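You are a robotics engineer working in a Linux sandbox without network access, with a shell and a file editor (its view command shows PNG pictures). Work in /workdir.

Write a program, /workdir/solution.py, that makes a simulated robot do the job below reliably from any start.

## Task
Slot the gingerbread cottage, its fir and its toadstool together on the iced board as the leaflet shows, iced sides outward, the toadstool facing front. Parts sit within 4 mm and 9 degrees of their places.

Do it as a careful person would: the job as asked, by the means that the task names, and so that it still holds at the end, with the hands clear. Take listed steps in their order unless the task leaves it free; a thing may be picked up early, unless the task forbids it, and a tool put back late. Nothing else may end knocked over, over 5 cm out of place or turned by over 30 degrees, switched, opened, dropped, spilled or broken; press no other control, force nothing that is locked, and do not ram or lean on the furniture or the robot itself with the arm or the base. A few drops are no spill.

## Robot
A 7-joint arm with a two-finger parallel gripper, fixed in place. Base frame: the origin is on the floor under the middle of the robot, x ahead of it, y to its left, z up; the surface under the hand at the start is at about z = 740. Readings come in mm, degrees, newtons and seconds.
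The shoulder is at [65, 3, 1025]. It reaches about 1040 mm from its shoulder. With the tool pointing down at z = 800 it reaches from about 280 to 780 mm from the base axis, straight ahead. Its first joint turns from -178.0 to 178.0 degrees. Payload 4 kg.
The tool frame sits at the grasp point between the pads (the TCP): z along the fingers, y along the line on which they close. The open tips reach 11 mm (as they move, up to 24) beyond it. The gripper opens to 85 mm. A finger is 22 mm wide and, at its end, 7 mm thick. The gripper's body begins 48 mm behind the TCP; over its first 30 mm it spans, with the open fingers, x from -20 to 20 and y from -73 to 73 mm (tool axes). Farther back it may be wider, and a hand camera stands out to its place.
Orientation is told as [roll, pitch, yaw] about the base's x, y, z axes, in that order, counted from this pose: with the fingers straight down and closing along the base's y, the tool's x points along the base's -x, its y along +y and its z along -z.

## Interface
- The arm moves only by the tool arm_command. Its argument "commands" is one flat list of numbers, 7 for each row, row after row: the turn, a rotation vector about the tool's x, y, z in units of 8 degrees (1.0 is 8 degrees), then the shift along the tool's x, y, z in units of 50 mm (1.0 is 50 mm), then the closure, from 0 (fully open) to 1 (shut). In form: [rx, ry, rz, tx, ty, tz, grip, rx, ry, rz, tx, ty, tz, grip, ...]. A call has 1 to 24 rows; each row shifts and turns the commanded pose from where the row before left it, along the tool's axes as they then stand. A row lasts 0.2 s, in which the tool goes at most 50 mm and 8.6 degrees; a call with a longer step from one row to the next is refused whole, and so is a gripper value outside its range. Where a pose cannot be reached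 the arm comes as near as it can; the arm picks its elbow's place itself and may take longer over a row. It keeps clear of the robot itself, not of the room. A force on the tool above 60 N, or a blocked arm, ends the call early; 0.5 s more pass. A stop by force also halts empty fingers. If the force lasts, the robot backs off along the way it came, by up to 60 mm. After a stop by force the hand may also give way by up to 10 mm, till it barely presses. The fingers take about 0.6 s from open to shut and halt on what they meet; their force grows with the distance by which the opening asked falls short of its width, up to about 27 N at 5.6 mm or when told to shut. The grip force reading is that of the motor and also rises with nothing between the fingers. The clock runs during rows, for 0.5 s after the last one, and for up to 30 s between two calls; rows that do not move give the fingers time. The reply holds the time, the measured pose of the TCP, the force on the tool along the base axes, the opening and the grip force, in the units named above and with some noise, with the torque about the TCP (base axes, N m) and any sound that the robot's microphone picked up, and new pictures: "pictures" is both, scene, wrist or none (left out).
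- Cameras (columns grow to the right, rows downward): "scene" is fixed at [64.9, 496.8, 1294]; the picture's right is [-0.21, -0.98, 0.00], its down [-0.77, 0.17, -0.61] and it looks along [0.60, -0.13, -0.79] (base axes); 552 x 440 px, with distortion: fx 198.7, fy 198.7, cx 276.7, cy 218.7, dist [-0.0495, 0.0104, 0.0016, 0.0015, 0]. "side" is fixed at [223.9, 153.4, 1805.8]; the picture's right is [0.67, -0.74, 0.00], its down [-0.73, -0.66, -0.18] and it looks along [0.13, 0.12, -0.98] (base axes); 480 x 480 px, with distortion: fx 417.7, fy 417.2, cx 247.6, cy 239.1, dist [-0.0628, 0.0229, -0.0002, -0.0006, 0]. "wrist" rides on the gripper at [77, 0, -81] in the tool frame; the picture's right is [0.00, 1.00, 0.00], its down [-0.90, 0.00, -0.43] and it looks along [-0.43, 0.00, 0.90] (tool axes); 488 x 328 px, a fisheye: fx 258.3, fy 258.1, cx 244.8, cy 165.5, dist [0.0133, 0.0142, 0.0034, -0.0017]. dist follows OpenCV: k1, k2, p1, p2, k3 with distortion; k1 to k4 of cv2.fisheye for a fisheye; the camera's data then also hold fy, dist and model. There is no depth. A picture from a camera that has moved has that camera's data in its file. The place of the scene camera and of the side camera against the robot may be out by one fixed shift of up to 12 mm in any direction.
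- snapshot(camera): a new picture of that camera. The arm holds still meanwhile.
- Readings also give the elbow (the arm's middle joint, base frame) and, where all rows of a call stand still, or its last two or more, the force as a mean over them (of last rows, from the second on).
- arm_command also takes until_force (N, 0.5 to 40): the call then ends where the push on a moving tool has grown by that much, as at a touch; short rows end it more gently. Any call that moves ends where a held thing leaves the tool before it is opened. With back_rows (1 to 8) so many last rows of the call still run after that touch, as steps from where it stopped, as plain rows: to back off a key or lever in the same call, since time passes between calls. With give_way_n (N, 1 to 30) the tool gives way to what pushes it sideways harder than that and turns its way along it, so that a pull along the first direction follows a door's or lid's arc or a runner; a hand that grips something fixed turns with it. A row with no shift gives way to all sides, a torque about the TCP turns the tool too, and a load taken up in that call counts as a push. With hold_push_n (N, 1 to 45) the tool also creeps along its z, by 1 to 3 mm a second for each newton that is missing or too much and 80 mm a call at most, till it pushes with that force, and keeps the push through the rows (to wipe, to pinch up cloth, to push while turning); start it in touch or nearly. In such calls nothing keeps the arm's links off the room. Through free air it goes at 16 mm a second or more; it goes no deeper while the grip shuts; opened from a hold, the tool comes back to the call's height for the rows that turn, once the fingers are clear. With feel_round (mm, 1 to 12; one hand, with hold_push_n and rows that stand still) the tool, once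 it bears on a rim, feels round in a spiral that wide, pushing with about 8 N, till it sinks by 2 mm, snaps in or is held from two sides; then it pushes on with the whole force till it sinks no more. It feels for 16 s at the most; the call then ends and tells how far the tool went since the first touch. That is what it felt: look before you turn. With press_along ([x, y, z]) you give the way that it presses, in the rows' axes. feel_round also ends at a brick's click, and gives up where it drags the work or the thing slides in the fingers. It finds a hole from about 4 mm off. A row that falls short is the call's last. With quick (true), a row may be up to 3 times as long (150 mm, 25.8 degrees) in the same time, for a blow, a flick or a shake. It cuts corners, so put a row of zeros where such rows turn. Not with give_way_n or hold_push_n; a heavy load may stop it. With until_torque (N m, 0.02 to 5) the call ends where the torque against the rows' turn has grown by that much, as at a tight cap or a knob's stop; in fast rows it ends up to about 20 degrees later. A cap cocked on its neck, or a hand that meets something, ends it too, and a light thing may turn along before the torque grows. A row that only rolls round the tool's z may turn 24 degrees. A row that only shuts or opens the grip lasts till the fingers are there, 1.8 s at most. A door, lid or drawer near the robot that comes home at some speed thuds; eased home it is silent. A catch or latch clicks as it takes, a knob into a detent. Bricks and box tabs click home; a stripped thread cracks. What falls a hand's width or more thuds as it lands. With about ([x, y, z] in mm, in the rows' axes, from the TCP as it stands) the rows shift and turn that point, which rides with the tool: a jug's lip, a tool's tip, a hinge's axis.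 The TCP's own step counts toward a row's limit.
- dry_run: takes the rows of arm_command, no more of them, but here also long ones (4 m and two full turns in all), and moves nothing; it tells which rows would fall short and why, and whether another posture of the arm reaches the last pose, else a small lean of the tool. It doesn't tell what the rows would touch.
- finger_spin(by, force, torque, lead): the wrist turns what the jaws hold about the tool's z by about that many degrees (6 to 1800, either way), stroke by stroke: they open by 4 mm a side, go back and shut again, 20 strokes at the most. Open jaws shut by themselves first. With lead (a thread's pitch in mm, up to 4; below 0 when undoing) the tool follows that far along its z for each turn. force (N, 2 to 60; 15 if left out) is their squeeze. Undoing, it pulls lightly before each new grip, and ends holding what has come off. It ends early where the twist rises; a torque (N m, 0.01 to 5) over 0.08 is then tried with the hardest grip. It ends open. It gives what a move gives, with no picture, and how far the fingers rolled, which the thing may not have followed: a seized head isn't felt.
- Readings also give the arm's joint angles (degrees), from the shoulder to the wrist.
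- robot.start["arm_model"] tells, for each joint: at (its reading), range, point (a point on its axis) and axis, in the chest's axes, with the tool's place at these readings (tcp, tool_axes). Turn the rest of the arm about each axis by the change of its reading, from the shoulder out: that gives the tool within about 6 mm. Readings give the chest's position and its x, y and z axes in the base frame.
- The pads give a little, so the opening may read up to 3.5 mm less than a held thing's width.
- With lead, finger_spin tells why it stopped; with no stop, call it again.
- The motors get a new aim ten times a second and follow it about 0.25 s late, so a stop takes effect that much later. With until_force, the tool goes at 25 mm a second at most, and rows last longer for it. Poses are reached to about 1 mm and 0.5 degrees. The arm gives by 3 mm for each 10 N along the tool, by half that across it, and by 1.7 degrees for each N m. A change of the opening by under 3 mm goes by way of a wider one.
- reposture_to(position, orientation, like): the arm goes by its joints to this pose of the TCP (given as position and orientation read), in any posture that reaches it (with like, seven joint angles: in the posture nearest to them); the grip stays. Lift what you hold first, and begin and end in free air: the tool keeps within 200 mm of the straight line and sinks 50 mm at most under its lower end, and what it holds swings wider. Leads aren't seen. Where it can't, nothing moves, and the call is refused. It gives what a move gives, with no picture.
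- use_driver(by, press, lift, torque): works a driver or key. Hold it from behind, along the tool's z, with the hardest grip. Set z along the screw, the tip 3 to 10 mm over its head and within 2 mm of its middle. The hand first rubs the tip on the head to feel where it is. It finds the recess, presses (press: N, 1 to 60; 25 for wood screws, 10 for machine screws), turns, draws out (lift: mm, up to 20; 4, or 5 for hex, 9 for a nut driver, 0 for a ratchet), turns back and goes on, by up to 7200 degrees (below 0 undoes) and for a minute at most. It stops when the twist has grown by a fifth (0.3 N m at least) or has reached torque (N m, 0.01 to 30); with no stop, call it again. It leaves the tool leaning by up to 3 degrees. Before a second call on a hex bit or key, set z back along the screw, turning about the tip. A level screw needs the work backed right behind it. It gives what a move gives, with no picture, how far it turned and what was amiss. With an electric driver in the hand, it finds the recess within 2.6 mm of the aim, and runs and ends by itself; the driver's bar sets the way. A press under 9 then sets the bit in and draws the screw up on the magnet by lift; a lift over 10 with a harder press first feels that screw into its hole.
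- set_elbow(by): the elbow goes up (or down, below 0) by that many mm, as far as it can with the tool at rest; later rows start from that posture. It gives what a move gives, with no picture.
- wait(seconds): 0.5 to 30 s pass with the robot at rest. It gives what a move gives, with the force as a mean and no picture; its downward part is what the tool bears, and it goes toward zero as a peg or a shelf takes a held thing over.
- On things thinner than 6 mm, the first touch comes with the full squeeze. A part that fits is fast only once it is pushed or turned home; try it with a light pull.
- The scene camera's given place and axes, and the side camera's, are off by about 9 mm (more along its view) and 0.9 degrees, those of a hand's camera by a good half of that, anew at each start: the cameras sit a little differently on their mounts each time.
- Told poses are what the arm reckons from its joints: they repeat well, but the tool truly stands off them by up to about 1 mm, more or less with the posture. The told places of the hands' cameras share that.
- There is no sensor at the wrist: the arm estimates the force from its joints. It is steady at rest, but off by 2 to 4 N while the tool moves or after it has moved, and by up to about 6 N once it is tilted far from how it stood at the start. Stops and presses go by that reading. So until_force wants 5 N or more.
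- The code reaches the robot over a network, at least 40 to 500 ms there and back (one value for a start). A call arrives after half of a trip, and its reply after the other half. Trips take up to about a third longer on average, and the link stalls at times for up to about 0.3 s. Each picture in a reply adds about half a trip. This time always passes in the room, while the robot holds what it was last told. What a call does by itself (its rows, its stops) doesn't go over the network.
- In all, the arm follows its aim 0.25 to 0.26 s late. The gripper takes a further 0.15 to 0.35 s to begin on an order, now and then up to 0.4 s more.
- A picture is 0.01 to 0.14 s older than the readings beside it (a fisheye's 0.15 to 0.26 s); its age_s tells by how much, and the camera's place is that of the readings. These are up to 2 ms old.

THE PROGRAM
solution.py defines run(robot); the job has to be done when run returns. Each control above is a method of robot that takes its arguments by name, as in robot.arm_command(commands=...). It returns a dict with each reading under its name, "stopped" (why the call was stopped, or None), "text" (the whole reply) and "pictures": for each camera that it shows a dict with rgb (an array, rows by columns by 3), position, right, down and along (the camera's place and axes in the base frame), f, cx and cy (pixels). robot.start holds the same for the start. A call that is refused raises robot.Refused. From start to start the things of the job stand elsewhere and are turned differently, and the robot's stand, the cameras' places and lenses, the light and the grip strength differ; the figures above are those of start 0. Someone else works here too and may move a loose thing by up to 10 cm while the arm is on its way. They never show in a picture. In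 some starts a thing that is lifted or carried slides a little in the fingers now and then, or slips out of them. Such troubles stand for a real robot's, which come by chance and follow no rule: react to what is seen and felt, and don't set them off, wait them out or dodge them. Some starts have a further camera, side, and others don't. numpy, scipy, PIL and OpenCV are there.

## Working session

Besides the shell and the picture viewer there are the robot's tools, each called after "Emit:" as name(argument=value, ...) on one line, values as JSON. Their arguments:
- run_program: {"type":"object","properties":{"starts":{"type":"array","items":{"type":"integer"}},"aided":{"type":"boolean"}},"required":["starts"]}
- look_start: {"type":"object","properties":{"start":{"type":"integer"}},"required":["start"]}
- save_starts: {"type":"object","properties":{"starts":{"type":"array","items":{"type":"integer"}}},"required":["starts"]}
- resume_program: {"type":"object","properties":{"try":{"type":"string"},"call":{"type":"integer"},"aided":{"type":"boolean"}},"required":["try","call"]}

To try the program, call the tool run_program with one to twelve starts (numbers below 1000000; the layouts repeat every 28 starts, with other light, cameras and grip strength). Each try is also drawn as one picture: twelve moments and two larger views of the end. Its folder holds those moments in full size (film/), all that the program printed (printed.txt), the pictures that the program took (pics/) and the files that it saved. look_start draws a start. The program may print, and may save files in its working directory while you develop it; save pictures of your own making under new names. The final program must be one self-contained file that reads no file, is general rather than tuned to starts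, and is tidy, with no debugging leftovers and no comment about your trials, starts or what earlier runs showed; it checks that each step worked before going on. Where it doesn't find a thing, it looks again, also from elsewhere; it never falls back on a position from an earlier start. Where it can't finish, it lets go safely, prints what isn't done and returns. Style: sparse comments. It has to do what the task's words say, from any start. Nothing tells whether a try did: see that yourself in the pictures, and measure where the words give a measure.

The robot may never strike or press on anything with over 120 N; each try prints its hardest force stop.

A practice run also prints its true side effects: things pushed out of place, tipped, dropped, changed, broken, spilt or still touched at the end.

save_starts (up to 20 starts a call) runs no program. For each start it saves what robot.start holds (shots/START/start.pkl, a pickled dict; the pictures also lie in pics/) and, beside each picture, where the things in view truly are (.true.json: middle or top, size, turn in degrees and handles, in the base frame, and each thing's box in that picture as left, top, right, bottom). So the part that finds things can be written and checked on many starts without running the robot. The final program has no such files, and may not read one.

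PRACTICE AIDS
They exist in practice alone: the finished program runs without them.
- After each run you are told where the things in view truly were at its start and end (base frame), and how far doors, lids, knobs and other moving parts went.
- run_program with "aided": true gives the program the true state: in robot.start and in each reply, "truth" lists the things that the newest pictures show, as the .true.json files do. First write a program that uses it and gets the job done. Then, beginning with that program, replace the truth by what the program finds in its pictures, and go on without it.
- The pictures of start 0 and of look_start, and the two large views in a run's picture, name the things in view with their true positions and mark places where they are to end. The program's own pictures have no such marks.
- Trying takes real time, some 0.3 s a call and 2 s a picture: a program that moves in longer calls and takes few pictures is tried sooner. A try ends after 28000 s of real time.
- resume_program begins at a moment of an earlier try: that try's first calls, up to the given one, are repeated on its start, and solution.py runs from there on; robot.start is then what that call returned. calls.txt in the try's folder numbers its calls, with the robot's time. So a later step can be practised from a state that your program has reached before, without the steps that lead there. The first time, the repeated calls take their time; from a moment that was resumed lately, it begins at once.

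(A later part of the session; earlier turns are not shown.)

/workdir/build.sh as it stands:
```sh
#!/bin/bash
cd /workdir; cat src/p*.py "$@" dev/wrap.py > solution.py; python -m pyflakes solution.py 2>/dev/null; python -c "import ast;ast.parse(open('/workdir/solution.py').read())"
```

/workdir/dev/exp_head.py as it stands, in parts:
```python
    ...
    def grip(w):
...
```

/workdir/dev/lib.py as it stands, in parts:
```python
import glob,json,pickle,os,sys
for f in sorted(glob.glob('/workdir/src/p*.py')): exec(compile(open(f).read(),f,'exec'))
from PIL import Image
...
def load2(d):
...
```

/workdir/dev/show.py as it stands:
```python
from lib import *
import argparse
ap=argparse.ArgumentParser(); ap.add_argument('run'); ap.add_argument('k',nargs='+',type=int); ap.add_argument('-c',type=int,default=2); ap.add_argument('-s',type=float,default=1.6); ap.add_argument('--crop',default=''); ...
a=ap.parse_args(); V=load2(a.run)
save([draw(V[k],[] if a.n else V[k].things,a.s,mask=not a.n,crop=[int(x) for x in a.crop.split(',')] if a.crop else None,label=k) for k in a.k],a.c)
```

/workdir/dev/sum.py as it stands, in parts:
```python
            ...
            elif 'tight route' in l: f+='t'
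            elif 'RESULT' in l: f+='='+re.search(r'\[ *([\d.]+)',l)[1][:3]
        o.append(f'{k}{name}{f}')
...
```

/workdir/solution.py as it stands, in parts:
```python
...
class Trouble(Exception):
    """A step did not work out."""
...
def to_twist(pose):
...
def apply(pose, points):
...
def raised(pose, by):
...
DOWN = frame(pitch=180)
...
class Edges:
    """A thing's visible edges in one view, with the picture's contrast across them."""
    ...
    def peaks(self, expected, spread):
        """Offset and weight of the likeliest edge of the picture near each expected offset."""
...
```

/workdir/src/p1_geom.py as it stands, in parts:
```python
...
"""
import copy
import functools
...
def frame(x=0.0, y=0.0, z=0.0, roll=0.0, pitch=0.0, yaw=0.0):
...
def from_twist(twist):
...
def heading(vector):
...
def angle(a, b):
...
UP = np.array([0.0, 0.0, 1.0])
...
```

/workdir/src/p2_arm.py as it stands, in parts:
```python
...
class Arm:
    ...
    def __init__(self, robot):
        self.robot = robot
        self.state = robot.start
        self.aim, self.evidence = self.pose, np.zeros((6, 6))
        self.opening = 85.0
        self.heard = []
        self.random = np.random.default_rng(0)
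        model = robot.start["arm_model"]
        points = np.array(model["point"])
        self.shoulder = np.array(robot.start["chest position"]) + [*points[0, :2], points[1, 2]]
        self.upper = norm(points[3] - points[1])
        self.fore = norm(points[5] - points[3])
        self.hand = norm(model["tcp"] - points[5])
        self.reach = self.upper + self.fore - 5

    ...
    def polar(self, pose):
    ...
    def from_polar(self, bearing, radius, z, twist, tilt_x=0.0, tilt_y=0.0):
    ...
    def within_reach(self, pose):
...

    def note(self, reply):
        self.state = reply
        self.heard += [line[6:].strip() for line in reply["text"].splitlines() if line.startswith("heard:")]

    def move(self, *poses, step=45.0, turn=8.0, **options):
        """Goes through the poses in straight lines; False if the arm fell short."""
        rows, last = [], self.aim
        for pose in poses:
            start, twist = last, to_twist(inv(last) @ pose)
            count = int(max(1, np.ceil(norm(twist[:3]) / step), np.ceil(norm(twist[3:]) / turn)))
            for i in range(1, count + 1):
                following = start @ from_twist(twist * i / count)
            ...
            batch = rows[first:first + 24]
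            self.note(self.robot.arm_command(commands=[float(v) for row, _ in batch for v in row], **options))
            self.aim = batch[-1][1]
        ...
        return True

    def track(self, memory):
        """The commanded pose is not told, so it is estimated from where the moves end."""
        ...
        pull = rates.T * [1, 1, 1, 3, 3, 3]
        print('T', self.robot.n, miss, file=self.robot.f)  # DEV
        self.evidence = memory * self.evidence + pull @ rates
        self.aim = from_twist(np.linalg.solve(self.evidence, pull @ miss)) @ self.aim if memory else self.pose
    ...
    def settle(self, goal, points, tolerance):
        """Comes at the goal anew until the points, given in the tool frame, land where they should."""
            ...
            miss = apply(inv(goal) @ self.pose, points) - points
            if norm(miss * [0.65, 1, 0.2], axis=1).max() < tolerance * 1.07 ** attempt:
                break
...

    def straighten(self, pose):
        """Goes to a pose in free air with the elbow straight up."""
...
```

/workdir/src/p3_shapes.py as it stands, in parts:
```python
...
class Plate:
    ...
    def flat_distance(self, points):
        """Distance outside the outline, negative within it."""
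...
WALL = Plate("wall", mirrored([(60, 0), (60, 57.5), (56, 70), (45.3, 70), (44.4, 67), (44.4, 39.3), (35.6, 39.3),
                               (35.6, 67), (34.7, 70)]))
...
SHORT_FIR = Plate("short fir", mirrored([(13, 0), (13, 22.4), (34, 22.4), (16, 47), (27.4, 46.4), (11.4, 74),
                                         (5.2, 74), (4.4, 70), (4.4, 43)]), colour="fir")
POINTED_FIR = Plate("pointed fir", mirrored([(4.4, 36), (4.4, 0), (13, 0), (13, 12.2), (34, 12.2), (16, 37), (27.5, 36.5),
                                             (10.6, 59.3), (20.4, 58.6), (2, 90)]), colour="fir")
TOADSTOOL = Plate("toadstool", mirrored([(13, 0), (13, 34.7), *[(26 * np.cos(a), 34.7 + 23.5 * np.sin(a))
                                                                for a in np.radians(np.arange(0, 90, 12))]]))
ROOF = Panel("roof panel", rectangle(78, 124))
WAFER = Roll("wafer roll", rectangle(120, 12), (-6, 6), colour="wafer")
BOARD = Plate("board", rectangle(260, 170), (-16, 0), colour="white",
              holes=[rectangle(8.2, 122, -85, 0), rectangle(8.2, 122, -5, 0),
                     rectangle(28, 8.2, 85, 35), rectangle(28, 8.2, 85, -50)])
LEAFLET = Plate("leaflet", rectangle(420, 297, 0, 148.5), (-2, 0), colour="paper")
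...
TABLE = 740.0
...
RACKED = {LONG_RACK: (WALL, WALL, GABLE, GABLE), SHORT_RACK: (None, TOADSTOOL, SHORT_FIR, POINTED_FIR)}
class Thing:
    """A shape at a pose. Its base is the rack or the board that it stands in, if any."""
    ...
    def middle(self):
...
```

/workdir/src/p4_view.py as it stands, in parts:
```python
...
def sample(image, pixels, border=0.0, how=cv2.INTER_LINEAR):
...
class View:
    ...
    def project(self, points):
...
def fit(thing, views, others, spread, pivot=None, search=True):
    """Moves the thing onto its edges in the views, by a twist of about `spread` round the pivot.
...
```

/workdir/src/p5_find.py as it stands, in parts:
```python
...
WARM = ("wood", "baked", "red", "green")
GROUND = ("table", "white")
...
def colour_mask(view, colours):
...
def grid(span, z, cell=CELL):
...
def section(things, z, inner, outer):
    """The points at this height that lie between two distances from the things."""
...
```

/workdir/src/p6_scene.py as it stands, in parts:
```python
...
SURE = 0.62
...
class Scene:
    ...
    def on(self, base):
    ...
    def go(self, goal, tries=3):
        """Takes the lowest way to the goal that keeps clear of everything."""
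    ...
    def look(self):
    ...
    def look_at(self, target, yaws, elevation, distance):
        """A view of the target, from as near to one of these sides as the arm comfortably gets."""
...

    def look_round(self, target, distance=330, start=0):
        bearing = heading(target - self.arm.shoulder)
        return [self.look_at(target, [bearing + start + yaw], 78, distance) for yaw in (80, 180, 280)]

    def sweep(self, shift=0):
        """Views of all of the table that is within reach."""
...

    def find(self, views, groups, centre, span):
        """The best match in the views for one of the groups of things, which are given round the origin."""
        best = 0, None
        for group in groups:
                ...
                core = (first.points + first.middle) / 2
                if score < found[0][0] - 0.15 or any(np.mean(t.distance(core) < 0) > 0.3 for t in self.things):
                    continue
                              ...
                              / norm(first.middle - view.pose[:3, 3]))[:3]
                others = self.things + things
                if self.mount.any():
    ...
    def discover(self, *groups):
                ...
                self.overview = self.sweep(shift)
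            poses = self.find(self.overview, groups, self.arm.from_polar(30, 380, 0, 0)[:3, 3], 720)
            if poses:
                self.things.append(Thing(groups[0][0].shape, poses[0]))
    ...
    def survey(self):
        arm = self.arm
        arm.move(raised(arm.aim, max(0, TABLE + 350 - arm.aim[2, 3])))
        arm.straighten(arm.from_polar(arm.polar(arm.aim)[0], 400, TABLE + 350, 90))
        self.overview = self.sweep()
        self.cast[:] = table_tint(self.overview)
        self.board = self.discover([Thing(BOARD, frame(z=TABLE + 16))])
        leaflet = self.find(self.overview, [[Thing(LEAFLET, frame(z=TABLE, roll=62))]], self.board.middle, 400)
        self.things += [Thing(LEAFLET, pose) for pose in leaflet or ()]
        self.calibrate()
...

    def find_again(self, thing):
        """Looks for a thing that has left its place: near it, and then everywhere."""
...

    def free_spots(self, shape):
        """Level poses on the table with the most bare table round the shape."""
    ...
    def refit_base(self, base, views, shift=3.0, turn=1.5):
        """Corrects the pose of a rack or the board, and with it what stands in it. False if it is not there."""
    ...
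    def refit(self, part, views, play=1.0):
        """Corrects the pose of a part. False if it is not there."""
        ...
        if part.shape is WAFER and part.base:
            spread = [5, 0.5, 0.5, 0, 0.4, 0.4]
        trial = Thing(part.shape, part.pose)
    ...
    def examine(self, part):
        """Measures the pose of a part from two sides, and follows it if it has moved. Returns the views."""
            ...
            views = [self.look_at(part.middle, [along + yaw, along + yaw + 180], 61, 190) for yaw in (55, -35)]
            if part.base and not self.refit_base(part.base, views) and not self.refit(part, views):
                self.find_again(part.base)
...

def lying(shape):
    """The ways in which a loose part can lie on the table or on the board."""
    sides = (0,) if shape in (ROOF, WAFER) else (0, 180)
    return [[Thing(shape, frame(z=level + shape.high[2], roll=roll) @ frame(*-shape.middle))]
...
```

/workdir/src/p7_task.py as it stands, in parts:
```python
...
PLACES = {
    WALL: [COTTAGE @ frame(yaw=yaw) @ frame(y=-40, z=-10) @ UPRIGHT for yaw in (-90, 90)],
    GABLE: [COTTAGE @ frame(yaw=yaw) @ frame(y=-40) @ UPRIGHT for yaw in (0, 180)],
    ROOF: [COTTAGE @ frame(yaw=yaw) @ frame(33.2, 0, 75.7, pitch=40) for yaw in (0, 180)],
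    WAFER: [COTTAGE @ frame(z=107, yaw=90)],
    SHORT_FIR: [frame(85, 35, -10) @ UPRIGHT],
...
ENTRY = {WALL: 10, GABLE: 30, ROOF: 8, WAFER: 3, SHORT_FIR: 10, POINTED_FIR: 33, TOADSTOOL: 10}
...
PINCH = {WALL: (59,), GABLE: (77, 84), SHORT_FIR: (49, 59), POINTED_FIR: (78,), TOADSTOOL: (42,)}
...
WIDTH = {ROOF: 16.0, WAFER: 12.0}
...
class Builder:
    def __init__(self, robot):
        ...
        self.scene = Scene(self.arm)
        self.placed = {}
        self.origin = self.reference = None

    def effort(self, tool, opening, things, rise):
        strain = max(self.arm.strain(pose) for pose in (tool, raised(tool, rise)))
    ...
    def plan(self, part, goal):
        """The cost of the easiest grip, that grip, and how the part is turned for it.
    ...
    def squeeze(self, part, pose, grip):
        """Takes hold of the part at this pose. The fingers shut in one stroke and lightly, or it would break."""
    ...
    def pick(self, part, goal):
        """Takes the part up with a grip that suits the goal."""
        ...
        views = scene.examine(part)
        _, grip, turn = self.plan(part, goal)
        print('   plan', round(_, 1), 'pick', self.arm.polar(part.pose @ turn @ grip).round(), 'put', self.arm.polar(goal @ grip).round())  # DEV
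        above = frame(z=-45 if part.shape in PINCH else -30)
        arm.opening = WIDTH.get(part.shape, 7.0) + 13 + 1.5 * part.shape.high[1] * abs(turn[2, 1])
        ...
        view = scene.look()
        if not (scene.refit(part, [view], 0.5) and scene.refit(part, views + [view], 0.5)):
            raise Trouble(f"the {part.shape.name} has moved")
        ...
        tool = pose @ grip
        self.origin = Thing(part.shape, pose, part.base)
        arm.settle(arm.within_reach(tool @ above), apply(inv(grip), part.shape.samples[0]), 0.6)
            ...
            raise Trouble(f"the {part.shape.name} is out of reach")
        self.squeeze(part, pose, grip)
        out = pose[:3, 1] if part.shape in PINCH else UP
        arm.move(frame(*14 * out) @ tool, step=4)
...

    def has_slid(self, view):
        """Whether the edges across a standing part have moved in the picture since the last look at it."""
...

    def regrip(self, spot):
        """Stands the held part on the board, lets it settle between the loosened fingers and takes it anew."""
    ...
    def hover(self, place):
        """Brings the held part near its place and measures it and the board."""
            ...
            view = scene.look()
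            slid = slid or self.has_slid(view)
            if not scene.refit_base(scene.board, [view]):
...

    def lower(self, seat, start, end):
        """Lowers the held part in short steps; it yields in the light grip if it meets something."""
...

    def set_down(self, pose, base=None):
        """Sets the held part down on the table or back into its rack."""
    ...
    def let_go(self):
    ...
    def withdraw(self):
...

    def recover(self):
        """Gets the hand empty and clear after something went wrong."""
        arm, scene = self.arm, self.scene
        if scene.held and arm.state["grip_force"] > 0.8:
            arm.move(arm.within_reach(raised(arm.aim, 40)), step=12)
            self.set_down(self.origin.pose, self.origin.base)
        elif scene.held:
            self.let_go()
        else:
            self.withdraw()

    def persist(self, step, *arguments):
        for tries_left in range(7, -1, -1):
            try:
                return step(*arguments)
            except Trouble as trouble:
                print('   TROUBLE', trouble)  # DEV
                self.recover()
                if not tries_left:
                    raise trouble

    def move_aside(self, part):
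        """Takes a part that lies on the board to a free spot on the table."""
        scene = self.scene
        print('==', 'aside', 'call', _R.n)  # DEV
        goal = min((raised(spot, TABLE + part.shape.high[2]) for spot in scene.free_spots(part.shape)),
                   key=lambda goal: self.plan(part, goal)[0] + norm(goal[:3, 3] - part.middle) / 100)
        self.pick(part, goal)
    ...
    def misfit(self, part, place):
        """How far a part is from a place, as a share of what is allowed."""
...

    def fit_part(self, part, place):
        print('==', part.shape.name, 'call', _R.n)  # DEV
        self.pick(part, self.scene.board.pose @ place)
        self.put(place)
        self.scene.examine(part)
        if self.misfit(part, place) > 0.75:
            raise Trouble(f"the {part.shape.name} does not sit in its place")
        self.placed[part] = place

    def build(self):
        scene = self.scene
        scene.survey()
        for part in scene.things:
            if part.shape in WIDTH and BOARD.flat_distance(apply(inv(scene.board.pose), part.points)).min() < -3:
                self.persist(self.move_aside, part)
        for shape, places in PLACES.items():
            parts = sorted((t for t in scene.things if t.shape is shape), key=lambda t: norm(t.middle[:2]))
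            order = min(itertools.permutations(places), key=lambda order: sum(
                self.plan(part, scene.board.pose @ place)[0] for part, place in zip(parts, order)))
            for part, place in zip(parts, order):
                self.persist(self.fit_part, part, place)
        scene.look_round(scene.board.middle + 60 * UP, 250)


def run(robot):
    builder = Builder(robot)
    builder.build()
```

```bash
cd /workdir; python dev/brief.py 022_start57 6,7,8,9 'xxxx' | cut -c1-220; python dev/brief.py 022_start79 7,8,9 'find ' | cut -c1-200
```

```text
== roof panel call 288
#73 refit roof panel 2 .87 [1.67 .92 -.14 -.62 -.69 -.25]
plan 3.9 pick [27. 458. 775. 89. -9. -1.] put [56. 528. 856. -31. -16. -26.]
#74 refit roof panel 1 .98 [.2 -.54 -.63 .54 .63 .62]
refit roof panel 3 .93 [.15 .18 .43 .04 .18 -.07]
settle 1 [-.36 -.07 -.53]
squeeze 13.8 16.5 5.5 5.5
#75 !! call 302 arm_command ['heard: thud', 'stopped in row 11: the held thing left the tool; the commanded pose is now the measured one'] stopped in row 11: the held thing left the tool; the commanded po
TROUBLE stopped in row 11: the held thing left the tool; the commanded pose is now the measured one
== roof panel call 304
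#77 refit roof panel 2 .24 [-2.13 -2.45 -.33 0. -.84 -1.87]
refit roof panel 2 .23 [-3.38 -1.77 -1.15 -.58 -1.21 2.53]
#80 find roof panel [465.58 279.48 743.76] .78 .6
find roof panel [568.77 333.75 757.54] .8 .44
find roof panel [464.86 285.24 757.17] .78 .59
#82 refit roof panel 2 .65 [-1.86 -.5 -.27 .9 -1.59 .56]
plan 3.9 pick [34. 492. 775. 58. -7. 5.] put [56. 528. 856. -31. -16. -26.]
#83 refit roof panel 1 .53 [-.67 -2.11 .04 .02 .07 .28]
TROUBLE the roof panel has moved
== roof panel call 321
#85 refit roof panel 2 .68 [-.9 .63 -.05 .4 -2.75 -.09]
plan 3.8 pick [34. 491. 775. 58. -4. 4.] put [56. 528. 856. -31. -16. -26.]
#86 refit roof panel 1 .76 [-1.6 -2.11 .12 .04 -1.09 .16]
refit roof panel 3 .63 [1.63 .71 .8 -.97 -1.25 .15]
settle 2 [.24 .25 -.54]
!! call 330 arm_command ["stopped in row 6: the force on the tool changed by as much as was asked; the commanded pose now lies on the row's line, as far along as the tool got"] stopped in row 6: the f
TROUBLE stopped in row 6: the force on the tool changed by as much as was asked; the commanded pose now lies on the row's line, as far along as the tool got
== roof panel call 331
#88 refit roof panel 2 .71 [.71 1.55 1.35 -.54 -.49 .17]
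plan 3.7 pick [34. 489. 777. 58. -2. 1.] put [56. 528. 856. -31. -16. -26.]
#89 refit roof panel 1 .79 [.08 -.97 -.25 .27 -1.3 .2]
refit roof panel 3 .71 [.23 .42 .32 -.58 .01 .01]
settle 1 [-.29 .2 -.18]
squeeze 13.8 16.8 5.3 5.3
#91 base board .7 [-.27 -.44 .19 -0. .01 .03]
gauge .99 [1.9 .01 -1.62 .42 -4.1 .04] 16.5 4.0
#92 base board .9 [.43 .1 .03 0. .01 .07]
settle 1 [-.29 -.33 .83]
8.1:1.9 6.2:0.0 4.3:-0.1 2.4:0.0 0.5:1.3
#95 base board .94 [-.21 .73 -.3 -.01 .02 -.1]
refit roof panel 2 .87 [-.09 -.16 -.41 .01 -.27 -.09]
RESULT roof panel [.45 .28] [-.09 -.16 -.41 .01 -.27 -.09]
== wafer roll call 298
#80 refit wafer roll 2 .84 [-.17 -3.12 1.79 -0. 2.16 -3.8]
plan 19.9 pick [24. 737. 774. -76. 6. -4.] put [60. 533. 885. 78. 1. 6.]
#81 refit wafer roll 1 .86 [1.44 2.67 .05 -0. .15 1.89]
refit wafer roll 3 .59 [-1.41 .04 .35 0. .14 .04]
TROUBLE the wafer roll has moved
== wafer roll call 305
#83 refit wafer roll 2 .8 [-1.43 -2.65 -.86 0. .17 -1.8]
plan 16.1 pick [26. 731. 776. -78. -5. -1.] put [57. 524. 885. 81. 10. -1.]
#84 refit wafer roll 1 .87 [-.37 2.08 -.11 -0. .26 1.5]
refit wafer roll 3 .7 [.18 -0. -.18 -0. .07 .04]
settle 1 [.41 .42 -.08]
squeeze 11.4 11.5 .0 .0
squeeze 11.4 11.5 .0 .1
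squeeze 11.35 11.5 .1 .0
squeeze 11.35 11.5 .1 .0
squeeze 11.3 11.5 .0 .1
squeeze 11.3 11.5 .1 .2
squeeze 11.25 10.7 .2 .1
squeeze 11.200000000000001 10.7 .1 .0
TROUBLE the fingers got no hold of the wafer roll
== wafer roll call 338
#86 refit wafer roll 2 .8 [0. -1.84 -.15 0. .35 -1.42]
plan 16.0 pick [26. 731. 775. -78. -6. -1.] put [57. 524. 885. 81. 10. -1.]
#87 refit wafer roll 1 .85 [-.18 1.72 -.21 0. .28 1.34]
refit wafer roll 3 .86 [-.5 -.07 -4.22 0. 3.59 -.03]
settle 2 [-.16 .51 -.12]
squeeze 11.4 12.6 4.0 3.9
#89 base board .94 [-.08 .23 .16 -.02 -.04 -.03]
gauge .83 [-.4 .01 .09 -.07 .97 .04] 12.6 4.0
#90 base board .93 [-.36 .03 .14 -.03 -.03 -.04]
settle 1 [.24 .43 -.45]
3.5:-0.3 2.0:-0.5 0.5:0.2
#93 base board .97 [.02 -.34 -.08 .01 -.02 .07]
refit wafer roll 2 .89 [-.32 -.17 -.35 0. -.05 .1]
RESULT wafer roll [.5 .11] [-.32 -.17 -.35 0. -.05 .1]
```

```bash
cd /workdir; grep -v '^T' runs/022_start57/calls.log | sed -n 296,304p | cut -c1-170; cd dev; python show.py 022_start57 74 81 82 89 -c 2 -s 1.3; cp /tmp/m.png /tmp/a.png; python show.py 022_start79 79 80 81 87 -c 2 -s 1.3
```

```text
296 arm_command 5 495.1 [466.1, 211.9, 774.2] [0.1, -10.0, -63.1] [-1.0, 1.4, 1.7] 28.8 0.0 [30.4, 42.4, -5.5, 102.9, 22.3, 38.3, 64.4] 
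297 arm_command 2 496.6 [466.2, 212.1, 774.5] [0.1, -10.0, -63.1] [-1.9, 1.0, 1.7] 16.5 5.5 [30.4, 42.3, -5.5, 103.0, 22.3, 38.2, 64.4] 
298 arm_command 1 497.6 [466.2, 212.0, 774.5] [0.1, -10.0, -63.1] [-1.8, 1.0, 1.6] 16.5 5.5 [30.4, 42.3, -5.5, 103.0, 22.3, 38.2, 64.4] 
299 snapshot 0 
300 arm_command 4 499.4 [466.4, 212.2, 788.5] [0.1, -10.0, -63.1] [-1.6, 0.6, -0.3] 16.5 4.6 [30.0, 40.8, -6.1, 102.5, 21.8, 40.2, 65.1] 
301 arm_command 3 500.7 [465.9, 212.9, 834.6] [0.1, -9.9, -63.1] [-0.4, 0.2, 1.2] 16.5 4.6 [28.8, 36.0, -8.1, 100.6, 20.2, 46.9, 67.2] 
302 arm_command 17 503.7 [421.2, 341.4, 904.9] [17.8, 8.5, -113.7] [-0.5, -0.9, 0.6] 13.5 0.1 [58.5, 26.4, 8.1, 104.4, 18.7, 38.3, -0.3] ['heard: thud', 'stopped in row 1
303 arm_command 2 505.2 [421.4, 341.3, 904.9] [17.7, 8.4, -113.6] [0.7, 0.0, -0.7] 26.8 0.1 [58.4, 26.4, 8.0, 104.4, 18.7, 38.3, 0.0] 
304 arm_command 4 506.8 [404.7, 340.9, 952.6] [17.7, 8.5, -113.5] [-0.1, 0.9, -1.7] 26.8 0.0 [59.6, 21.2, 7.0, 102.2, 18.0, 45.9, 0.4] 
```

View /tmp/a.png

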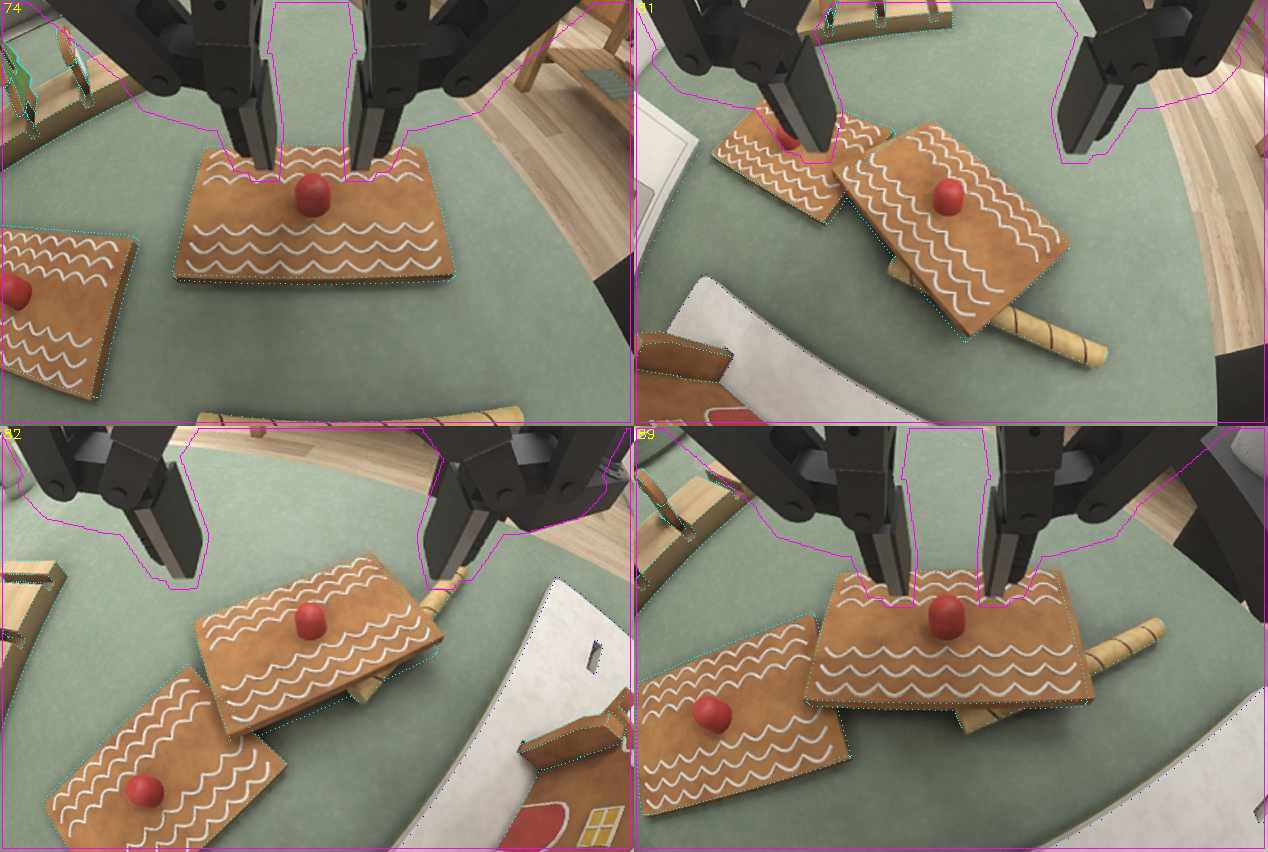

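View /tmp/m.png

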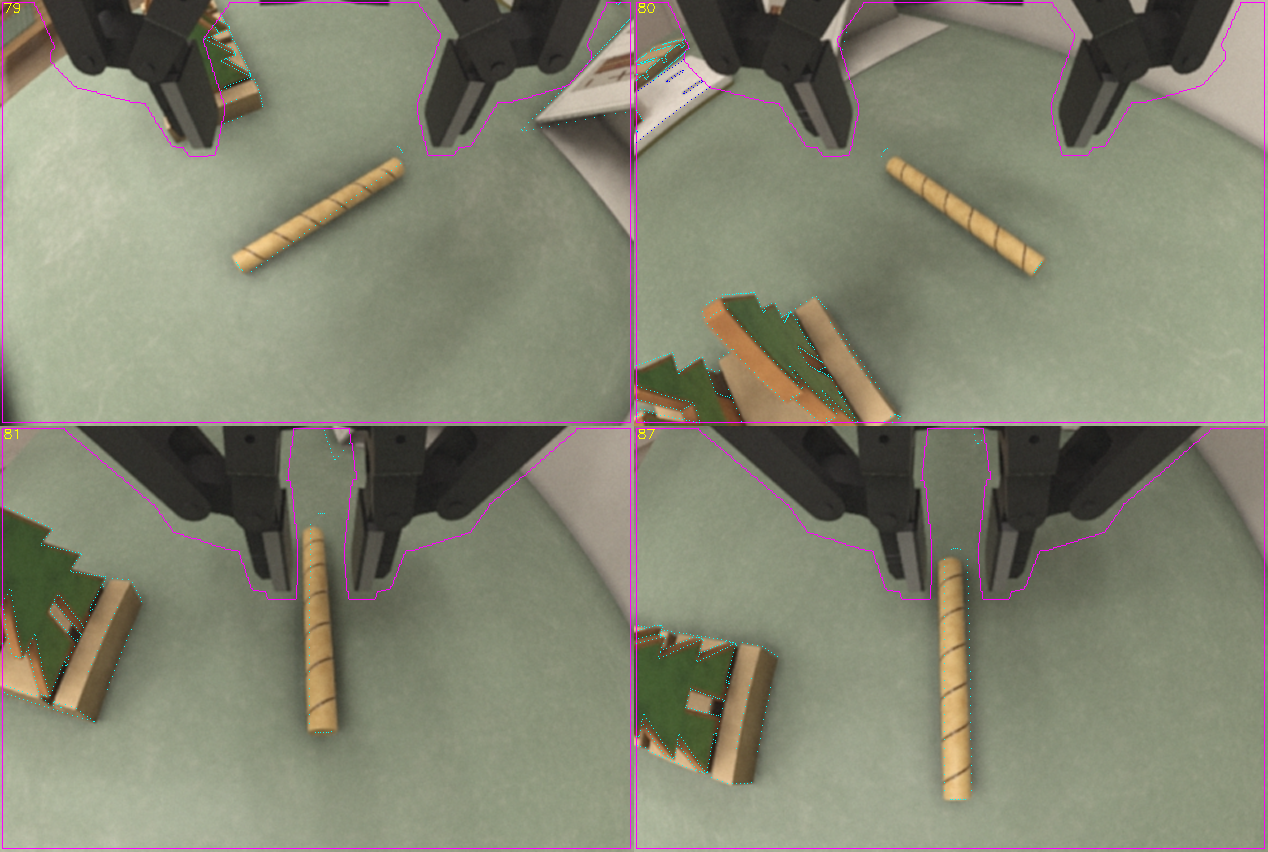

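```bash
cd /workdir; export OMP_NUM_THREADS=1; cat >> src/p5_find.py <<'E'
class Stray:
    """Matches a part, lying in any way, to the biscuit colours that the other things do not account for."""

    def __init__(self, shape, views, others):
        self.shape, self.views, self.others, self.maps = shape, views, others, []
        self.random = np.random.default_rng(0)
        for view in views:
            stray = colour_mask(view, WARM)
            for thing in others:
                if thing.shape is not BOARD:
                    cv2.fillConvexPoly(stray, cv2.convexHull(np.round(view.project(thing.points)).astype(np.int32)), 0)
            self.maps.append(cv2.GaussianBlur((stray - colour_mask(view, GROUND)) * view.clear, (0, 0), 1.2))
        centred = [Thing(shape, frame(*-shape.middle))]
        self.probes = np.vstack([self.random.choice(section(centred, 0, *band), count)
                                 for band, count in (((-99, -1), 20), ((-6, -1), 40), ((3, 8), 60))])

    def merit(self, turns, middles):
        points = self.probes @ turns.as_matrix().swapaxes(-1, -2) + middles[..., None, :]
        values = sum(sample(stray, view.project(points)) for view, stray in zip(self.views, self.maps))
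        sunk = np.maximum(TABLE - points[..., :60, 2].min(-1), 0)
        return (values[..., :60].mean(-1) - 0.6 * values[..., 60:].mean(-1)) / (1.6 * len(self.views)) - sunk / 30

    def guesses(self, centre, span, kept=48, brood=16):
        places = np.vstack([grid(span, TABLE + z, 5).reshape(-1, 3) for z in range(4, 125, 8)]) + [*centre[:2], 0]
        votes = np.mean([sample(stray, view.project(places)) for view, stray in zip(self.views, self.maps)], 0)
        odds = np.exp(8.0 * votes.astype(float))
        middles = self.random.choice(places, 6000, p=odds / odds.sum())
        turns = Rotation.from_euler("xyz", self.random.normal(0, [30, 30, 360], (6000, 3)), degrees=True)
        best = np.argsort(-self.merit(turns, middles))[:kept]
        for jitter in np.geomspace(8, 0.7, 22):
            parents = np.repeat(best, brood)
            steps = self.random.normal(0, jitter, (kept * brood, 6)) * (np.arange(kept * brood) % brood > 0)[:, None]
            middles = middles[parents] + steps[:, :3]
            turns = Rotation.from_rotvec(1.3 * steps[:, 3:], degrees=True) * turns[parents]
            merit = self.merit(turns, middles)
            best = merit.reshape(kept, brood).argmax(1) + brood * np.arange(kept)
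        return [from_twist(np.r_[middles[i], turns[i].as_rotvec(degrees=True)]) @ frame(*-self.shape.middle)
                for i in best[np.argsort(-merit[best])[:8]]]

    def locate(self, centre, span, known=()):
        """The best pose round the centre, or None."""
        best = 0, None
        for pose in [*known, *self.guesses(centre, span)]:
            part = Thing(self.shape, pose)
            for play in (7, 2):
                spread = [play, play, play, play * (self.shape is not WAFER), play, play]
                match = fit(part, self.views, self.others, spread, frame(*self.shape.middle))
            merit = self.merit(Rotation.from_matrix(part.pose[:3, :3]), part.middle)
            print('   find stray', part.middle, round(angle(part.pose[:3, 2 * (self.shape is not WAFER)], UP)), round(match, 2), round(merit, 2))  # DEV
            if match > 0.55 and merit > 0.2 and match + merit > best[0]:
                best = match + merit, part.pose
        return best[1]


E
cd dev; cat > t_stray.py <<'E'
from lib import *
import time
ims=[]
for run,ks,name,span in [('022_start79',[79,80],'wafer roll',30),('022_start57',[81,82],'roof panel',30),('022_start57',[78,79,80],'roof panel',160)]:
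    V=load2(run); vs=[V[k] for k in ks]; T=vs[-1].things; eye=vs[-1].pose
    p=min((t for t in T if t.shape.name==name),key=lambda t:angle(t.middle-eye[:3,3],eye[:3,2]))
    t0=time.time(); o=[t for t in T if t is not p]; print(run,p.middle)
    q=Stray(p.shape,vs,o).locate(p.middle,span,[p.pose]); print(time.time()-t0)
E
python t_stray.py; cd ..; python dev/sum.py 020_start1; python dev/brief.py 020_start1 6,7,8 | cut -c1-160 | head -40
```

```text
022_start79 [733.44 295.88 750.34]
   find stray [735.77 297.13 750.18] 94 0.95 0.77
   find stray [734.95 296.2  745.82] 89 0.87 0.99
   find stray [732.49 294.75 750.17] 94 0.94 0.8
   find stray [735.62 296.97 749.41] 93 0.9 0.83
   find stray [735.03 296.24 746.04] 91 0.87 0.99
   find stray [735.19 296.51 747.21] 89 0.88 0.97
   find stray [732.5  294.76 750.13] 86 0.94 0.82
   find stray [735.34 296.62 747.82] 91 0.86 0.94
   find stray [735.84 297.22 750.61] 85 0.94 0.74
0.9860508441925049
022_start57 [465.58 279.48 743.76]
   find stray [466.18 275.62 742.56] 6 0.76 0.52
   find stray [465.24 278.94 750.52] 9 0.92 0.71
   find stray [465.25 278.93 750.51] 9 0.91 0.71
   find stray [465.25 278.92 750.5 ] 9 0.92 0.71
   find stray [465.25 278.93 750.51] 9 0.92 0.71
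   find stray [465.26 278.93 750.5 ] 9 0.92 0.71
   find stray [465.25 278.92 750.49] 9 0.92 0.71
   find stray [465.25 278.92 750.5 ] 9 0.92 0.71
   find stray [465.25 278.92 750.5 ] 9 0.93 0.71
1.4857659339904785
022_start57 [433.51 346.12 876.77]
   find stray [437.6  344.6  874.36] 23 0.29 -0.09
   find stray [465.13 278.01 752.25] 14 0.86 0.65
   find stray [465.16 278.02 752.29] 14 0.87 0.65
   find stray [465.12 278.09 752.46] 14 0.85 0.65
   find stray [465.13 278.07 752.43] 14 0.84 0.65
   find stray [465.13 278.09 752.46] 14 0.84 0.65
   find stray [465.12 278.11 752.47] 14 0.83 0.65
   find stray [465.13 278.08 752.46] 14 0.85 0.65
   find stray [465.13 278.06 752.34] 14 0.85 0.65
1.565641164779663
020_start1 0S 1aside 2wall=0.7 3wall=0.4 4gable=0.6 5gable=0.8 6roof=0.6 7roof<the arm was held up on its way> EXC  cpu 38 pics 80
020_start19 0S 1wall=0.3 2wallBRBR=1. 3gable=0.2 4gable=0.5 5roof=0.6 6roof=0.1 7wafer=0.3 8sfirBR=0.4 9pfir=0.5 10toad=1.1  cpu 43 pics 137
== roof panel call 258
#68 refit roof panel 2 .79 [1.69 .69 .04 -.32 .28 .08]
plan 3.0 lean 0 0 pick [27.07 457.97 774.91 -90.15 9.77 -.36] put [55.72 529.49 857.73 -30.85 -15.46 -25.84]
#69 refit roof panel 1 .98 [.37 -.12 -.52 .24 -.28 -.05]
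refit roof panel 3 .86 [-.28 .07 .3 -.02 .23 .02]
settle 0 [-.16 -.21 -.55]
squeeze 13.8 16.4 8.6 8.7
#71 base board .95 [.14 -.47 .17 -.01 -.01 -.02]
gauge .74 [-.74 -.07 .92 -.4 .13 .13] 16.4 8.5
#72 base board .94 [.01 .12 .06 0. -0. .04]
settle 2 [.35 -.5 -.45]
8.1:-1.9 6.2:-1.8 4.3:-0.7 2.4:-0.5 0.5:0.2
#75 base board .95 [.19 .31 -.09 .03 0. -.02]
refit roof panel 2 .71 [-.07 -.43 -.43 -.04 .07 .38]
RESULT roof panel [.61 .39] [-.07 -.43 -.43 -.04 .07 .38]
== roof panel call 288
#77 refit roof panel 2 .85 [1.12 -.17 .22 -.56 .08 -.3]
plan 252.4 lean 0 1 pick [31.92 611.61 775.55 82.19 19.69 -3.24] put [51.02 616.21 861.28 -26.16 8.73 17.88]
#78 refit roof panel 1 1.0 [-.02 .21 -.62 -.05 .08 .09]
refit roof panel 3 .9 [.06 -.12 .32 .18 .03 -0.]
settle 1 [.35 .39 .18]
squeeze 13.8 16.4 5.9 5.6
#79 !! call 302 arm_command ['out of reach, approached as far as the arm can: row 13 (row 13: joint 6 at its end (1 is at the shoulder); short by 25.0 mm and 5.
TROUBLE the arm was held up on its way
!! call 304 arm_command ['stopped in row 8: the held thing left the tool; the commanded pose is now the measured one'] stopped in row 8: the held thing left the
Traceback (most recent call last):
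File "solution.py", line 1192, in persist
return step(*arguments)
File "solution.py", line 1223, in fit_part
self.put(places[key])
~~~~~~~~^^^^^^^^^^^^^
File "solution.py", line 1141, in put
way = self.hover(place)
File "solution.py", line 1113, in hover
scene.go(frame(*way * (ENTRY[shape] + 45 + goal[2, 3] - beside[2, 3])) @ beside @ scene.grip)
~~~~~~~~^^^^^^^^^^^^^^^^^^^^^^^^^^^^^^^^^^^^^^^^^^^^^^^^^^^^^^^^^^^^^^^^^^^^^^^^^^^^^^^^^^^^^
File "solution.py", line 728, in go
raise Trouble("the arm was held up on its way")
<run_path>.Trouble: the arm was held up on its way
During handling of the above exception, another exception occurred:Traceback (most recent call last):
  File "/workdir/dev/brief.py", line 7, in <module>
    for l in secs[k].split('\n'):
             ~~~~^^^
IndexError: list index out of range
```

```bash
cd /workdir; python - <<'E'
import re
def sub(f,a,b):
    s=open(f).read(); assert s.count(a)==1,(f,a,s.count(a)); open(f,'w').write(s.replace(a,b))
def between(f,a,b,new):
    s=open(f).read(); i=s.index(a); j=s.index(b,i) if b else len(s); open(f,'w').write(s[:i]+new+s[j:])
A='src/p2_arm.py'; S='src/p3_shapes.py'; C='src/p6_scene.py'; T='src/p7_task.py'
sub(A,"        self.heard = []\n","")
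between(A,"    def note(self","    def move(self","")
sub(A,"self.note(self.robot.arm_command(commands=[float(v) for row, _ in batch for v in row], **options))","self.state = self.robot.arm_command(commands=[float(v) for row, _ in batch for v in row], **options)")
sub(A,"        print('T', self.robot.n, miss, file=self.robot.f)  # DEV\n","")
sub(A,"miss * [0.65, 1, 0.2]","miss * [0.5, 1, 0.25]")
between(A,"    def straighten",None,'''    def straighten(self, height):
        """Goes to a pose in free air with the elbow straight up."""
        self.move(raised(self.aim, max(0, height - self.aim[2, 3])))
        for bearing, radius in itertools.product((60, 30, 0), (480, 560)):
            pose = self.from_polar(bearing, radius, height, 90)
            orientation = Rotation.from_matrix((pose @ inv(DOWN))[:3, :3]).as_euler("xyz", degrees=True)
            try:
                self.state = self.robot.reposture_to(position=pose[:3, 3].tolist(), orientation=orientation.tolist(),
                                                     like=[bearing, 20, 0, 90, 0, 70, 90])
            except self.robot.Refused:
                continue
            self.track(0)
            return


''')
sub(S,'(5.2, 74), (4.4, 70), (4.4, 43)]), colour="fir")','(5.2, 74), (4.4, 70), (4.4, 43)]), (-3.9, 3.9), colour="fir")')
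sub(S,'(20.4, 58.6), (2, 90)]), colour="fir")','(20.4, 58.6), (2, 90)]), (-3.9, 3.9), colour="fir")')
sub(C,'''        arm = self.arm
        arm.move(raised(arm.aim, max(0, TABLE + 350 - arm.aim[2, 3])))
        arm.straighten(arm.from_polar(arm.polar(arm.aim)[0], 400, TABLE + 350, 90))
''','''        self.arm.straighten(TABLE + 350)
''')
between(C,"    def find_again","    def free_spots",'''    def find_again(self, thing, likely=()):
        """Looks for a thing that has left its place: near it, and then everywhere."""
        members = [thing] + self.on(thing)
        others = [t for t in self.things if t not in members]
        loose = thing.shape not in (BOARD, *RACKED)
        groups = lying(thing.shape) if loose else [[Thing(t.shape, frame(*-thing.middle[:2]) @ t.pose) for t in members]]
        centre = np.r_[thing.middle[:2], TABLE]
        for span in (160, 720):
            views = self.look_round(centre) if span < 200 else self.sweep()
            if loose and span < 200:
                poses = Stray(thing.shape, views, others).locate(centre, span, likely)
            else:
                poses = self.find(views, groups, centre, span, others)
            if poses:
                for member, pose in zip(members, poses):
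                    member.pose = pose
                thing.base = None
                return
        raise Trouble(f"the {thing.shape.name} is nowhere to be seen")

''')
sub(C,"def find(self, views, groups, centre, span):","def find(self, views, groups, centre, span, known):")
sub(C,"> 0.3 for t in self.things):","> 0.3 for t in known):")
sub(C,"others = self.things + things","others = known + things")
sub(C,"[:3, 3], 720)\n","[:3, 3], 720, self.things)\n")
sub(C,"        leaflet = self.find(self.overview, [[Thing(LEAFLET, frame(z=TABLE, roll=62))]], self.board.middle, 400)\n        self.things += [Thing(LEAFLET, pose) for pose in leaflet or ()]",
 "        leaflet = [Thing(LEAFLET, frame(z=TABLE, roll=62))]\n        self.things += [Thing(LEAFLET, pose)\n                        for pose in self.find(self.overview, [leaflet], self.board.middle, 400, self.things)]")
sub(C,'''given round the origin."""
        best = 0, None''','''given round the origin."""
        best = 0, []''')
F='src/p5_find.py'
sub(F,'''        """The best pose round the centre, or None."""
        best = 0, None''','''        """A list with the best pose round the centre, empty if none is good."""
        best = 0, []''')
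sub(F,"if match > 0.55 and merit > 0.2 and match + merit > best[0]:\n                best = match + merit, part.pose","if match > 0.55 and match + merit > max(0.85, best[0]):\n                best = match + merit, [part.pose]")
sub(C,"spread = [5, 0.5, 0.5, 0, 0.4, 0.4]","spread = [20, 0.5, 0.5, 0, 0.4, 0.4]")
between(C,"            if part.base and not self.refit_base","def lying",'''            if part.base is None:
                others = [thing for thing in self.things if thing is not part]
                for part.pose in Stray(part.shape, views, others).locate(part.middle, 30, [part.pose]):
                    return views
                self.find_again(part)
            elif not self.refit_base(part.base, views) and not self.refit(part, views):
                self.find_again(part.base)
            elif self.refit(part, views) or self.refit(part, views, 4):
                return views
            else:
                self.find_again(part)
        raise Trouble(f"the {part.shape.name} cannot be made out")


''')
between(C,"    sides = (0,) if",None,'''    return [[Thing(shape, frame(z=level + shape.high[2]) @ frame(*-shape.middle))] for level in (TABLE, TABLE + 16)]


''')
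# task
sub(T,"        self.origin = self.reference = None\n","        self.origin = self.reference = None\n        self.pad_offset = 0.0\n")
sub(T,"        self.squeeze(part, pose, grip)\n        out =","        self.squeeze(part, pose, grip @ frame(y=-self.pad_offset))\n        out =")
sub(T,"        if not (scene.refit(part, [view], 0.5) and scene.refit(part, views + [view], 0.5)):","        if not (scene.refit(part, [view], 0.25) and scene.refit(part, views + [view], 0.4)):")
between(T,"    def has_slid","    def regrip",'''    def has_slid(self, view, share):
        """Whether less than this share of the edges across a standing part have stayed since the last look."""
        scene, before, self.reference = self.scene, self.reference, view
        if scene.held.shape not in PINCH:
            return False
        earlier = copy.copy(view)
        earlier.rgb = before.rgb
        before, after = (Edges(scene.held, each, scene.things, 6) for each in (earlier, view))
        offsets, weights = before.peaks(np.zeros(len(before.local)), 1.5)
        again, found = after.peaks(offsets, 1.0)
        weights = weights ** 2 * (abs(before.local[:, 2]) < 3) * (abs(offsets) < 2.5) + 1e-6
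        stayed = np.average((abs(again - offsets) < 1.5) & (found > 0.15), weights=weights)
        print('      stayed %.2f' % stayed, 'SLID' * int(stayed < share))  # DEV
        return stayed < share

    def gauge(self, view, along=0.3):
        """Measures how the held part sits in the fingers. A wall also shows where the middle between the pads is."""
        scene, part = self.scene, self.scene.held
        pads = scene.grip @ frame(z=14)
        spreads = ([[along, 0.4 * (part.shape is WALL), 0.3, 0, 0.3, 0.1]] if part.shape in PINCH
                   else [[1.5, 0.5, 1, 3, 5, 5], [8, 1, 6, 8, 18, 18]])
        for spread in spreads:
            trial = Thing(part.shape, part.pose)
            match = fit(trial, [view], [t for t in scene.things if t is not part], spread, pads)
            print('      gauge', round(match, 2), to_twist(inv(part.pose @ pads) @ trial.pose @ pads), self.arm.width, self.arm.state['grip_force'])  # DEV
            if match > SURE:
                scene.grip, part.pose = inv(trial.pose) @ view.tool, trial.pose
                if part.shape is WALL:
                    self.pad_offset = inv(scene.grip)[1, 3]
                return

''')
sub(T,"slid = slid or self.has_slid(view)","slid = slid or self.has_slid(view, 0.4)")
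between(T,"    def lower","    def set_down",'''    def lower(self, pose, step):
        """Lowers the held part; False if it meets something, which bends the arm or shifts it in the light grip."""
        arm = self.arm
        force = arm.state["ft_force"][2]
        arm.move(pose, pose, pose, step=step)
        resistance = arm.pose[2, 3] - pose[2, 3] + 0.35 * (arm.state["ft_force"][2] - force)
        print('      resistance %.1f' % resistance, to_twist(inv(pose @ frame(z=60)) @ arm.pose @ frame(z=60))[:3])  # DEV
        return self.scene.held.shape not in PINCH or (resistance < 1.9 and not self.has_slid(self.scene.look(), 0.5))

    def put(self, place):
        """Sets the held part into its place on the board and lets go."""
        arm, scene, part = self.arm, self.scene, self.scene.held
        entry, standing = ENTRY[part.shape], part.shape in PINCH
        foot = part.shape.samples[0][part.shape.samples[0][:, 1] < 1]
        # The rim of a slot is crossed early in one long step, as every step lands a little differently.
        stages = ((entry - 6, 8), (0.7, 3)) if standing else ((0.5, 2),)
        for along, across in ((0, 0), (0, 0), (0, 0), (0, 0.4), (0, -0.4), (0.8, 0), (-0.8, 0)):
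            self.hover(place)
            seat = scene.board.pose @ place @ scene.grip
            arm.move(arm.within_reach(raised(seat, entry + 45)), *[raised(seat, entry + 6)] * 3, step=12)
            self.reference = scene.look()
            scene.refit_base(scene.board, [self.reference], 1.5, 0.7)
            nudge = frame(along, 0, across) if standing else frame(x=-0.8 * (part.shape is ROOF))
            seat = scene.board.pose @ place @ nudge @ scene.grip
            arm.settle(raised(seat, entry + 1.3), apply(inv(scene.grip), foot), 0.18 if standing else 0.5)
            if all(self.lower(raised(seat, height), step) for height, step in stages):
                self.let_go()
                part.pose, part.base = scene.board.pose @ place, scene.board
                return
            print('   BLOCKED')  # DEV
            self.reference = None
            arm.move(raised(seat, entry + 6), arm.within_reach(raised(seat, entry + 45)), step=12)
        raise Trouble(f"the {part.shape.name} does not go into its place")

''')
E
grep -n "spreads = " -A2 runs/022_start57/solution.py; ./build.sh
```

```text
1094:        spreads = ([[along, 0.5, 0.2, 0.4, 0.1, 0.4], [along, 1, 0.5, 2, 0.1, 2]] if part.shape in PINCH
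1095-                   else [[1.5, 0.5, 1, 3, 5, 5], [8, 1, 6, 8, 18, 18]])
1096-        for spread in spreads:
```

```bash
cd /workdir; cat > dev/ed.py <<'E'
def sub(f,a,b):
    s=open(f).read(); assert s.count(a)==1,(f,a,s.count(a)); open(f,'w').write(s.replace(a,b))
def between(f,a,b,new):
    s=open(f).read(); i=s.index(a); j=s.index(b,i) if b else len(s); open(f,'w').write(s[:i]+new+s[j:])
G,A,S,V,F,C,T=['/workdir/src/'+n+'.py' for n in 'p1_geom p2_arm p3_shapes p4_view p5_find p6_scene p7_task'.split()]
E
PYTHONPATH=dev python - <<'E'
from ed import *
sub(T,"0.4 * (part.shape is WALL), 0.3, 0, 0.3, 0.1]]","0.4 * (part.shape is WALL), 0.2, 0, 0.1, 0]]")
sub(T,"def lower(self, pose, step):","def lower(self, pose, step, free_force):")
sub(T,'''        force = arm.state["ft_force"][2]
        arm.move(pose, pose, pose, step=step)''','''        arm.move(pose, pose, pose, step=step)''')
sub(T,'[2] - force)\n','[2] - free_force)\n')
sub(T,"            if all(self.lower(raised(seat, height), step) for","            free_force = arm.state[\"ft_force\"][2]\n            if all(self.lower(raised(seat, height), step, free_force) for")
sub(T,"        _, grip, turn = self.plan(part, goal)\n        print('   plan', round(_, 1),","        cost, grip, turn = self.plan(part, goal)\n        print('   plan', round(cost, 1),")
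sub(T,"        above = frame(z=-45","        if cost > 300:\n            raise Trouble(f\"the fingers cannot get at the {part.shape.name}\")\n        above = frame(z=-45")
sub(T,"        self.placed = {}\n        self.origin = self.reference = None","        self.placed = []\n        self.origin = self.goal = self.reference = None")
sub(T,"        self.origin = Thing(part.shape, pose, part.base)","        self.origin, self.goal = Thing(part.shape, pose, part.base), goal")
between(T,"    def recover","    def move_aside",'''    def recover(self):
        """Gets the hand empty and clear after something went wrong."""
        arm, scene, part = self.arm, self.scene, self.scene.held
        if part and arm.state["grip_force"] > 0.8:
            arm.move(arm.within_reach(raised(arm.aim, 40)), step=12)
            self.set_down(self.origin.pose, self.origin.base)
        elif part:
            self.let_go()
            scene.find_again(part, [self.origin.pose, self.goal])
        else:
            self.withdraw()

    def persist(self, step, *arguments):
        """Repeats a step till it works."""
        for _ in range(8):
            try:
                return step(*arguments)
            except Trouble as trouble:
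                print('   TROUBLE', trouble)  # DEV
                reason = trouble
            for _ in range(3):
                with contextlib.suppress(Trouble):
                    self.recover()
                    break
        raise reason

''')
between(T,"    def fit_part",None,'''    def fit_part(self, part, place):
        print('==', part.shape.name, 'call', _R.n)  # DEV
        self.pick(part, self.scene.board.pose @ place)
        self.put(place)
        self.scene.examine(part)
        if self.misfit(part, place) > 0.75:
            raise Trouble(f"the {part.shape.name} does not sit in its place")
        self.placed.append(part)

    def inspect(self, jobs):
        """Looks the whole work over and takes the parts that have left their places off the list of those done."""
        scene = self.scene
        print('==', 'inspect', 'call', _R.n)  # DEV
        views = scene.look_round(scene.board.middle + 50 * UP, 280, 61)
        if not scene.refit_base(scene.board, views):
            scene.find_again(scene.board)
        for part, place in jobs:
            if not scene.refit(part, views, 0.5) or self.misfit(part, place) > 0.75:
                part.pose = scene.board.pose @ place
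                scene.examine(part)
                if self.misfit(part, place) > 0.9 and part in self.placed:
                    self.placed.remove(part)

    def build(self):
        scene, jobs = self.scene, []
        scene.survey()
        for part in scene.things:
            if part.shape in WIDTH and BOARD.flat_distance(apply(inv(scene.board.pose), part.points)).min() < -3:
                self.persist(self.move_aside, part)
        for shape, places in PLACES.items():
            parts = sorted((t for t in scene.things if t.shape is shape), key=lambda t: norm(t.middle[:2]))
            order = min(itertools.permutations(places), key=lambda order: sum(
                self.plan(part, scene.board.pose @ place)[0] for part, place in zip(parts, order)))
            for part, place in zip(parts, order):
                self.persist(self.fit_part, part, place)
                jobs.append((part, place))
        self.persist(self.inspect, jobs)
        for part, place in jobs:
            if part not in self.placed and part.shape in (ROOF, WAFER, POINTED_FIR, TOADSTOOL):
                self.persist(self.fit_part, part, place)

    def stand_back(self):
        """Leaves the hand empty and well above the work."""
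        if self.scene.held:
            self.recover()
        self.arm.move(self.arm.within_reach(raised(self.arm.aim, max(0, TABLE + 300 - self.arm.aim[2, 3]))))


def run(robot):
    builder = Builder(robot)
    for step in (builder.build, builder.stand_back):
        try:
            step()
        except (Trouble, robot.Refused) as trouble:
            print(f"Stopped: {trouble}")
    missing = [shape.name for shape, places in PLACES.items()
               for _ in places[sum(part.shape is shape for part in builder.placed):]]
    print(f"Not in place: {', '.join(missing)}." if missing else "All parts are in place.")
''')
sub(G,"import copy","import contextlib\nimport copy")
sub(C,'''    def look_round(self, target, distance=330, start=0):
        bearing = heading(target - self.arm.shoulder)
        return [self.look_at(target, [bearing + start + yaw], 78, distance) for yaw in (80, 180, 280)]''','''    def look_round(self, target, distance=330, elevation=72):
        bearing = heading(target - self.arm.shoulder)
        return [self.look_at(target, [bearing + yaw], elevation, distance) for yaw in (80, 180, 280)]''')
sub('/workdir/dev/sum.py',"            elif 'RESULT' in l: f+=","            elif 'Stopped' in l or 'Not in place' in l: f+=' '+l\n            elif 'RESULT' in l: f+=")
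E
./build.sh
```

```text
(no output)
```

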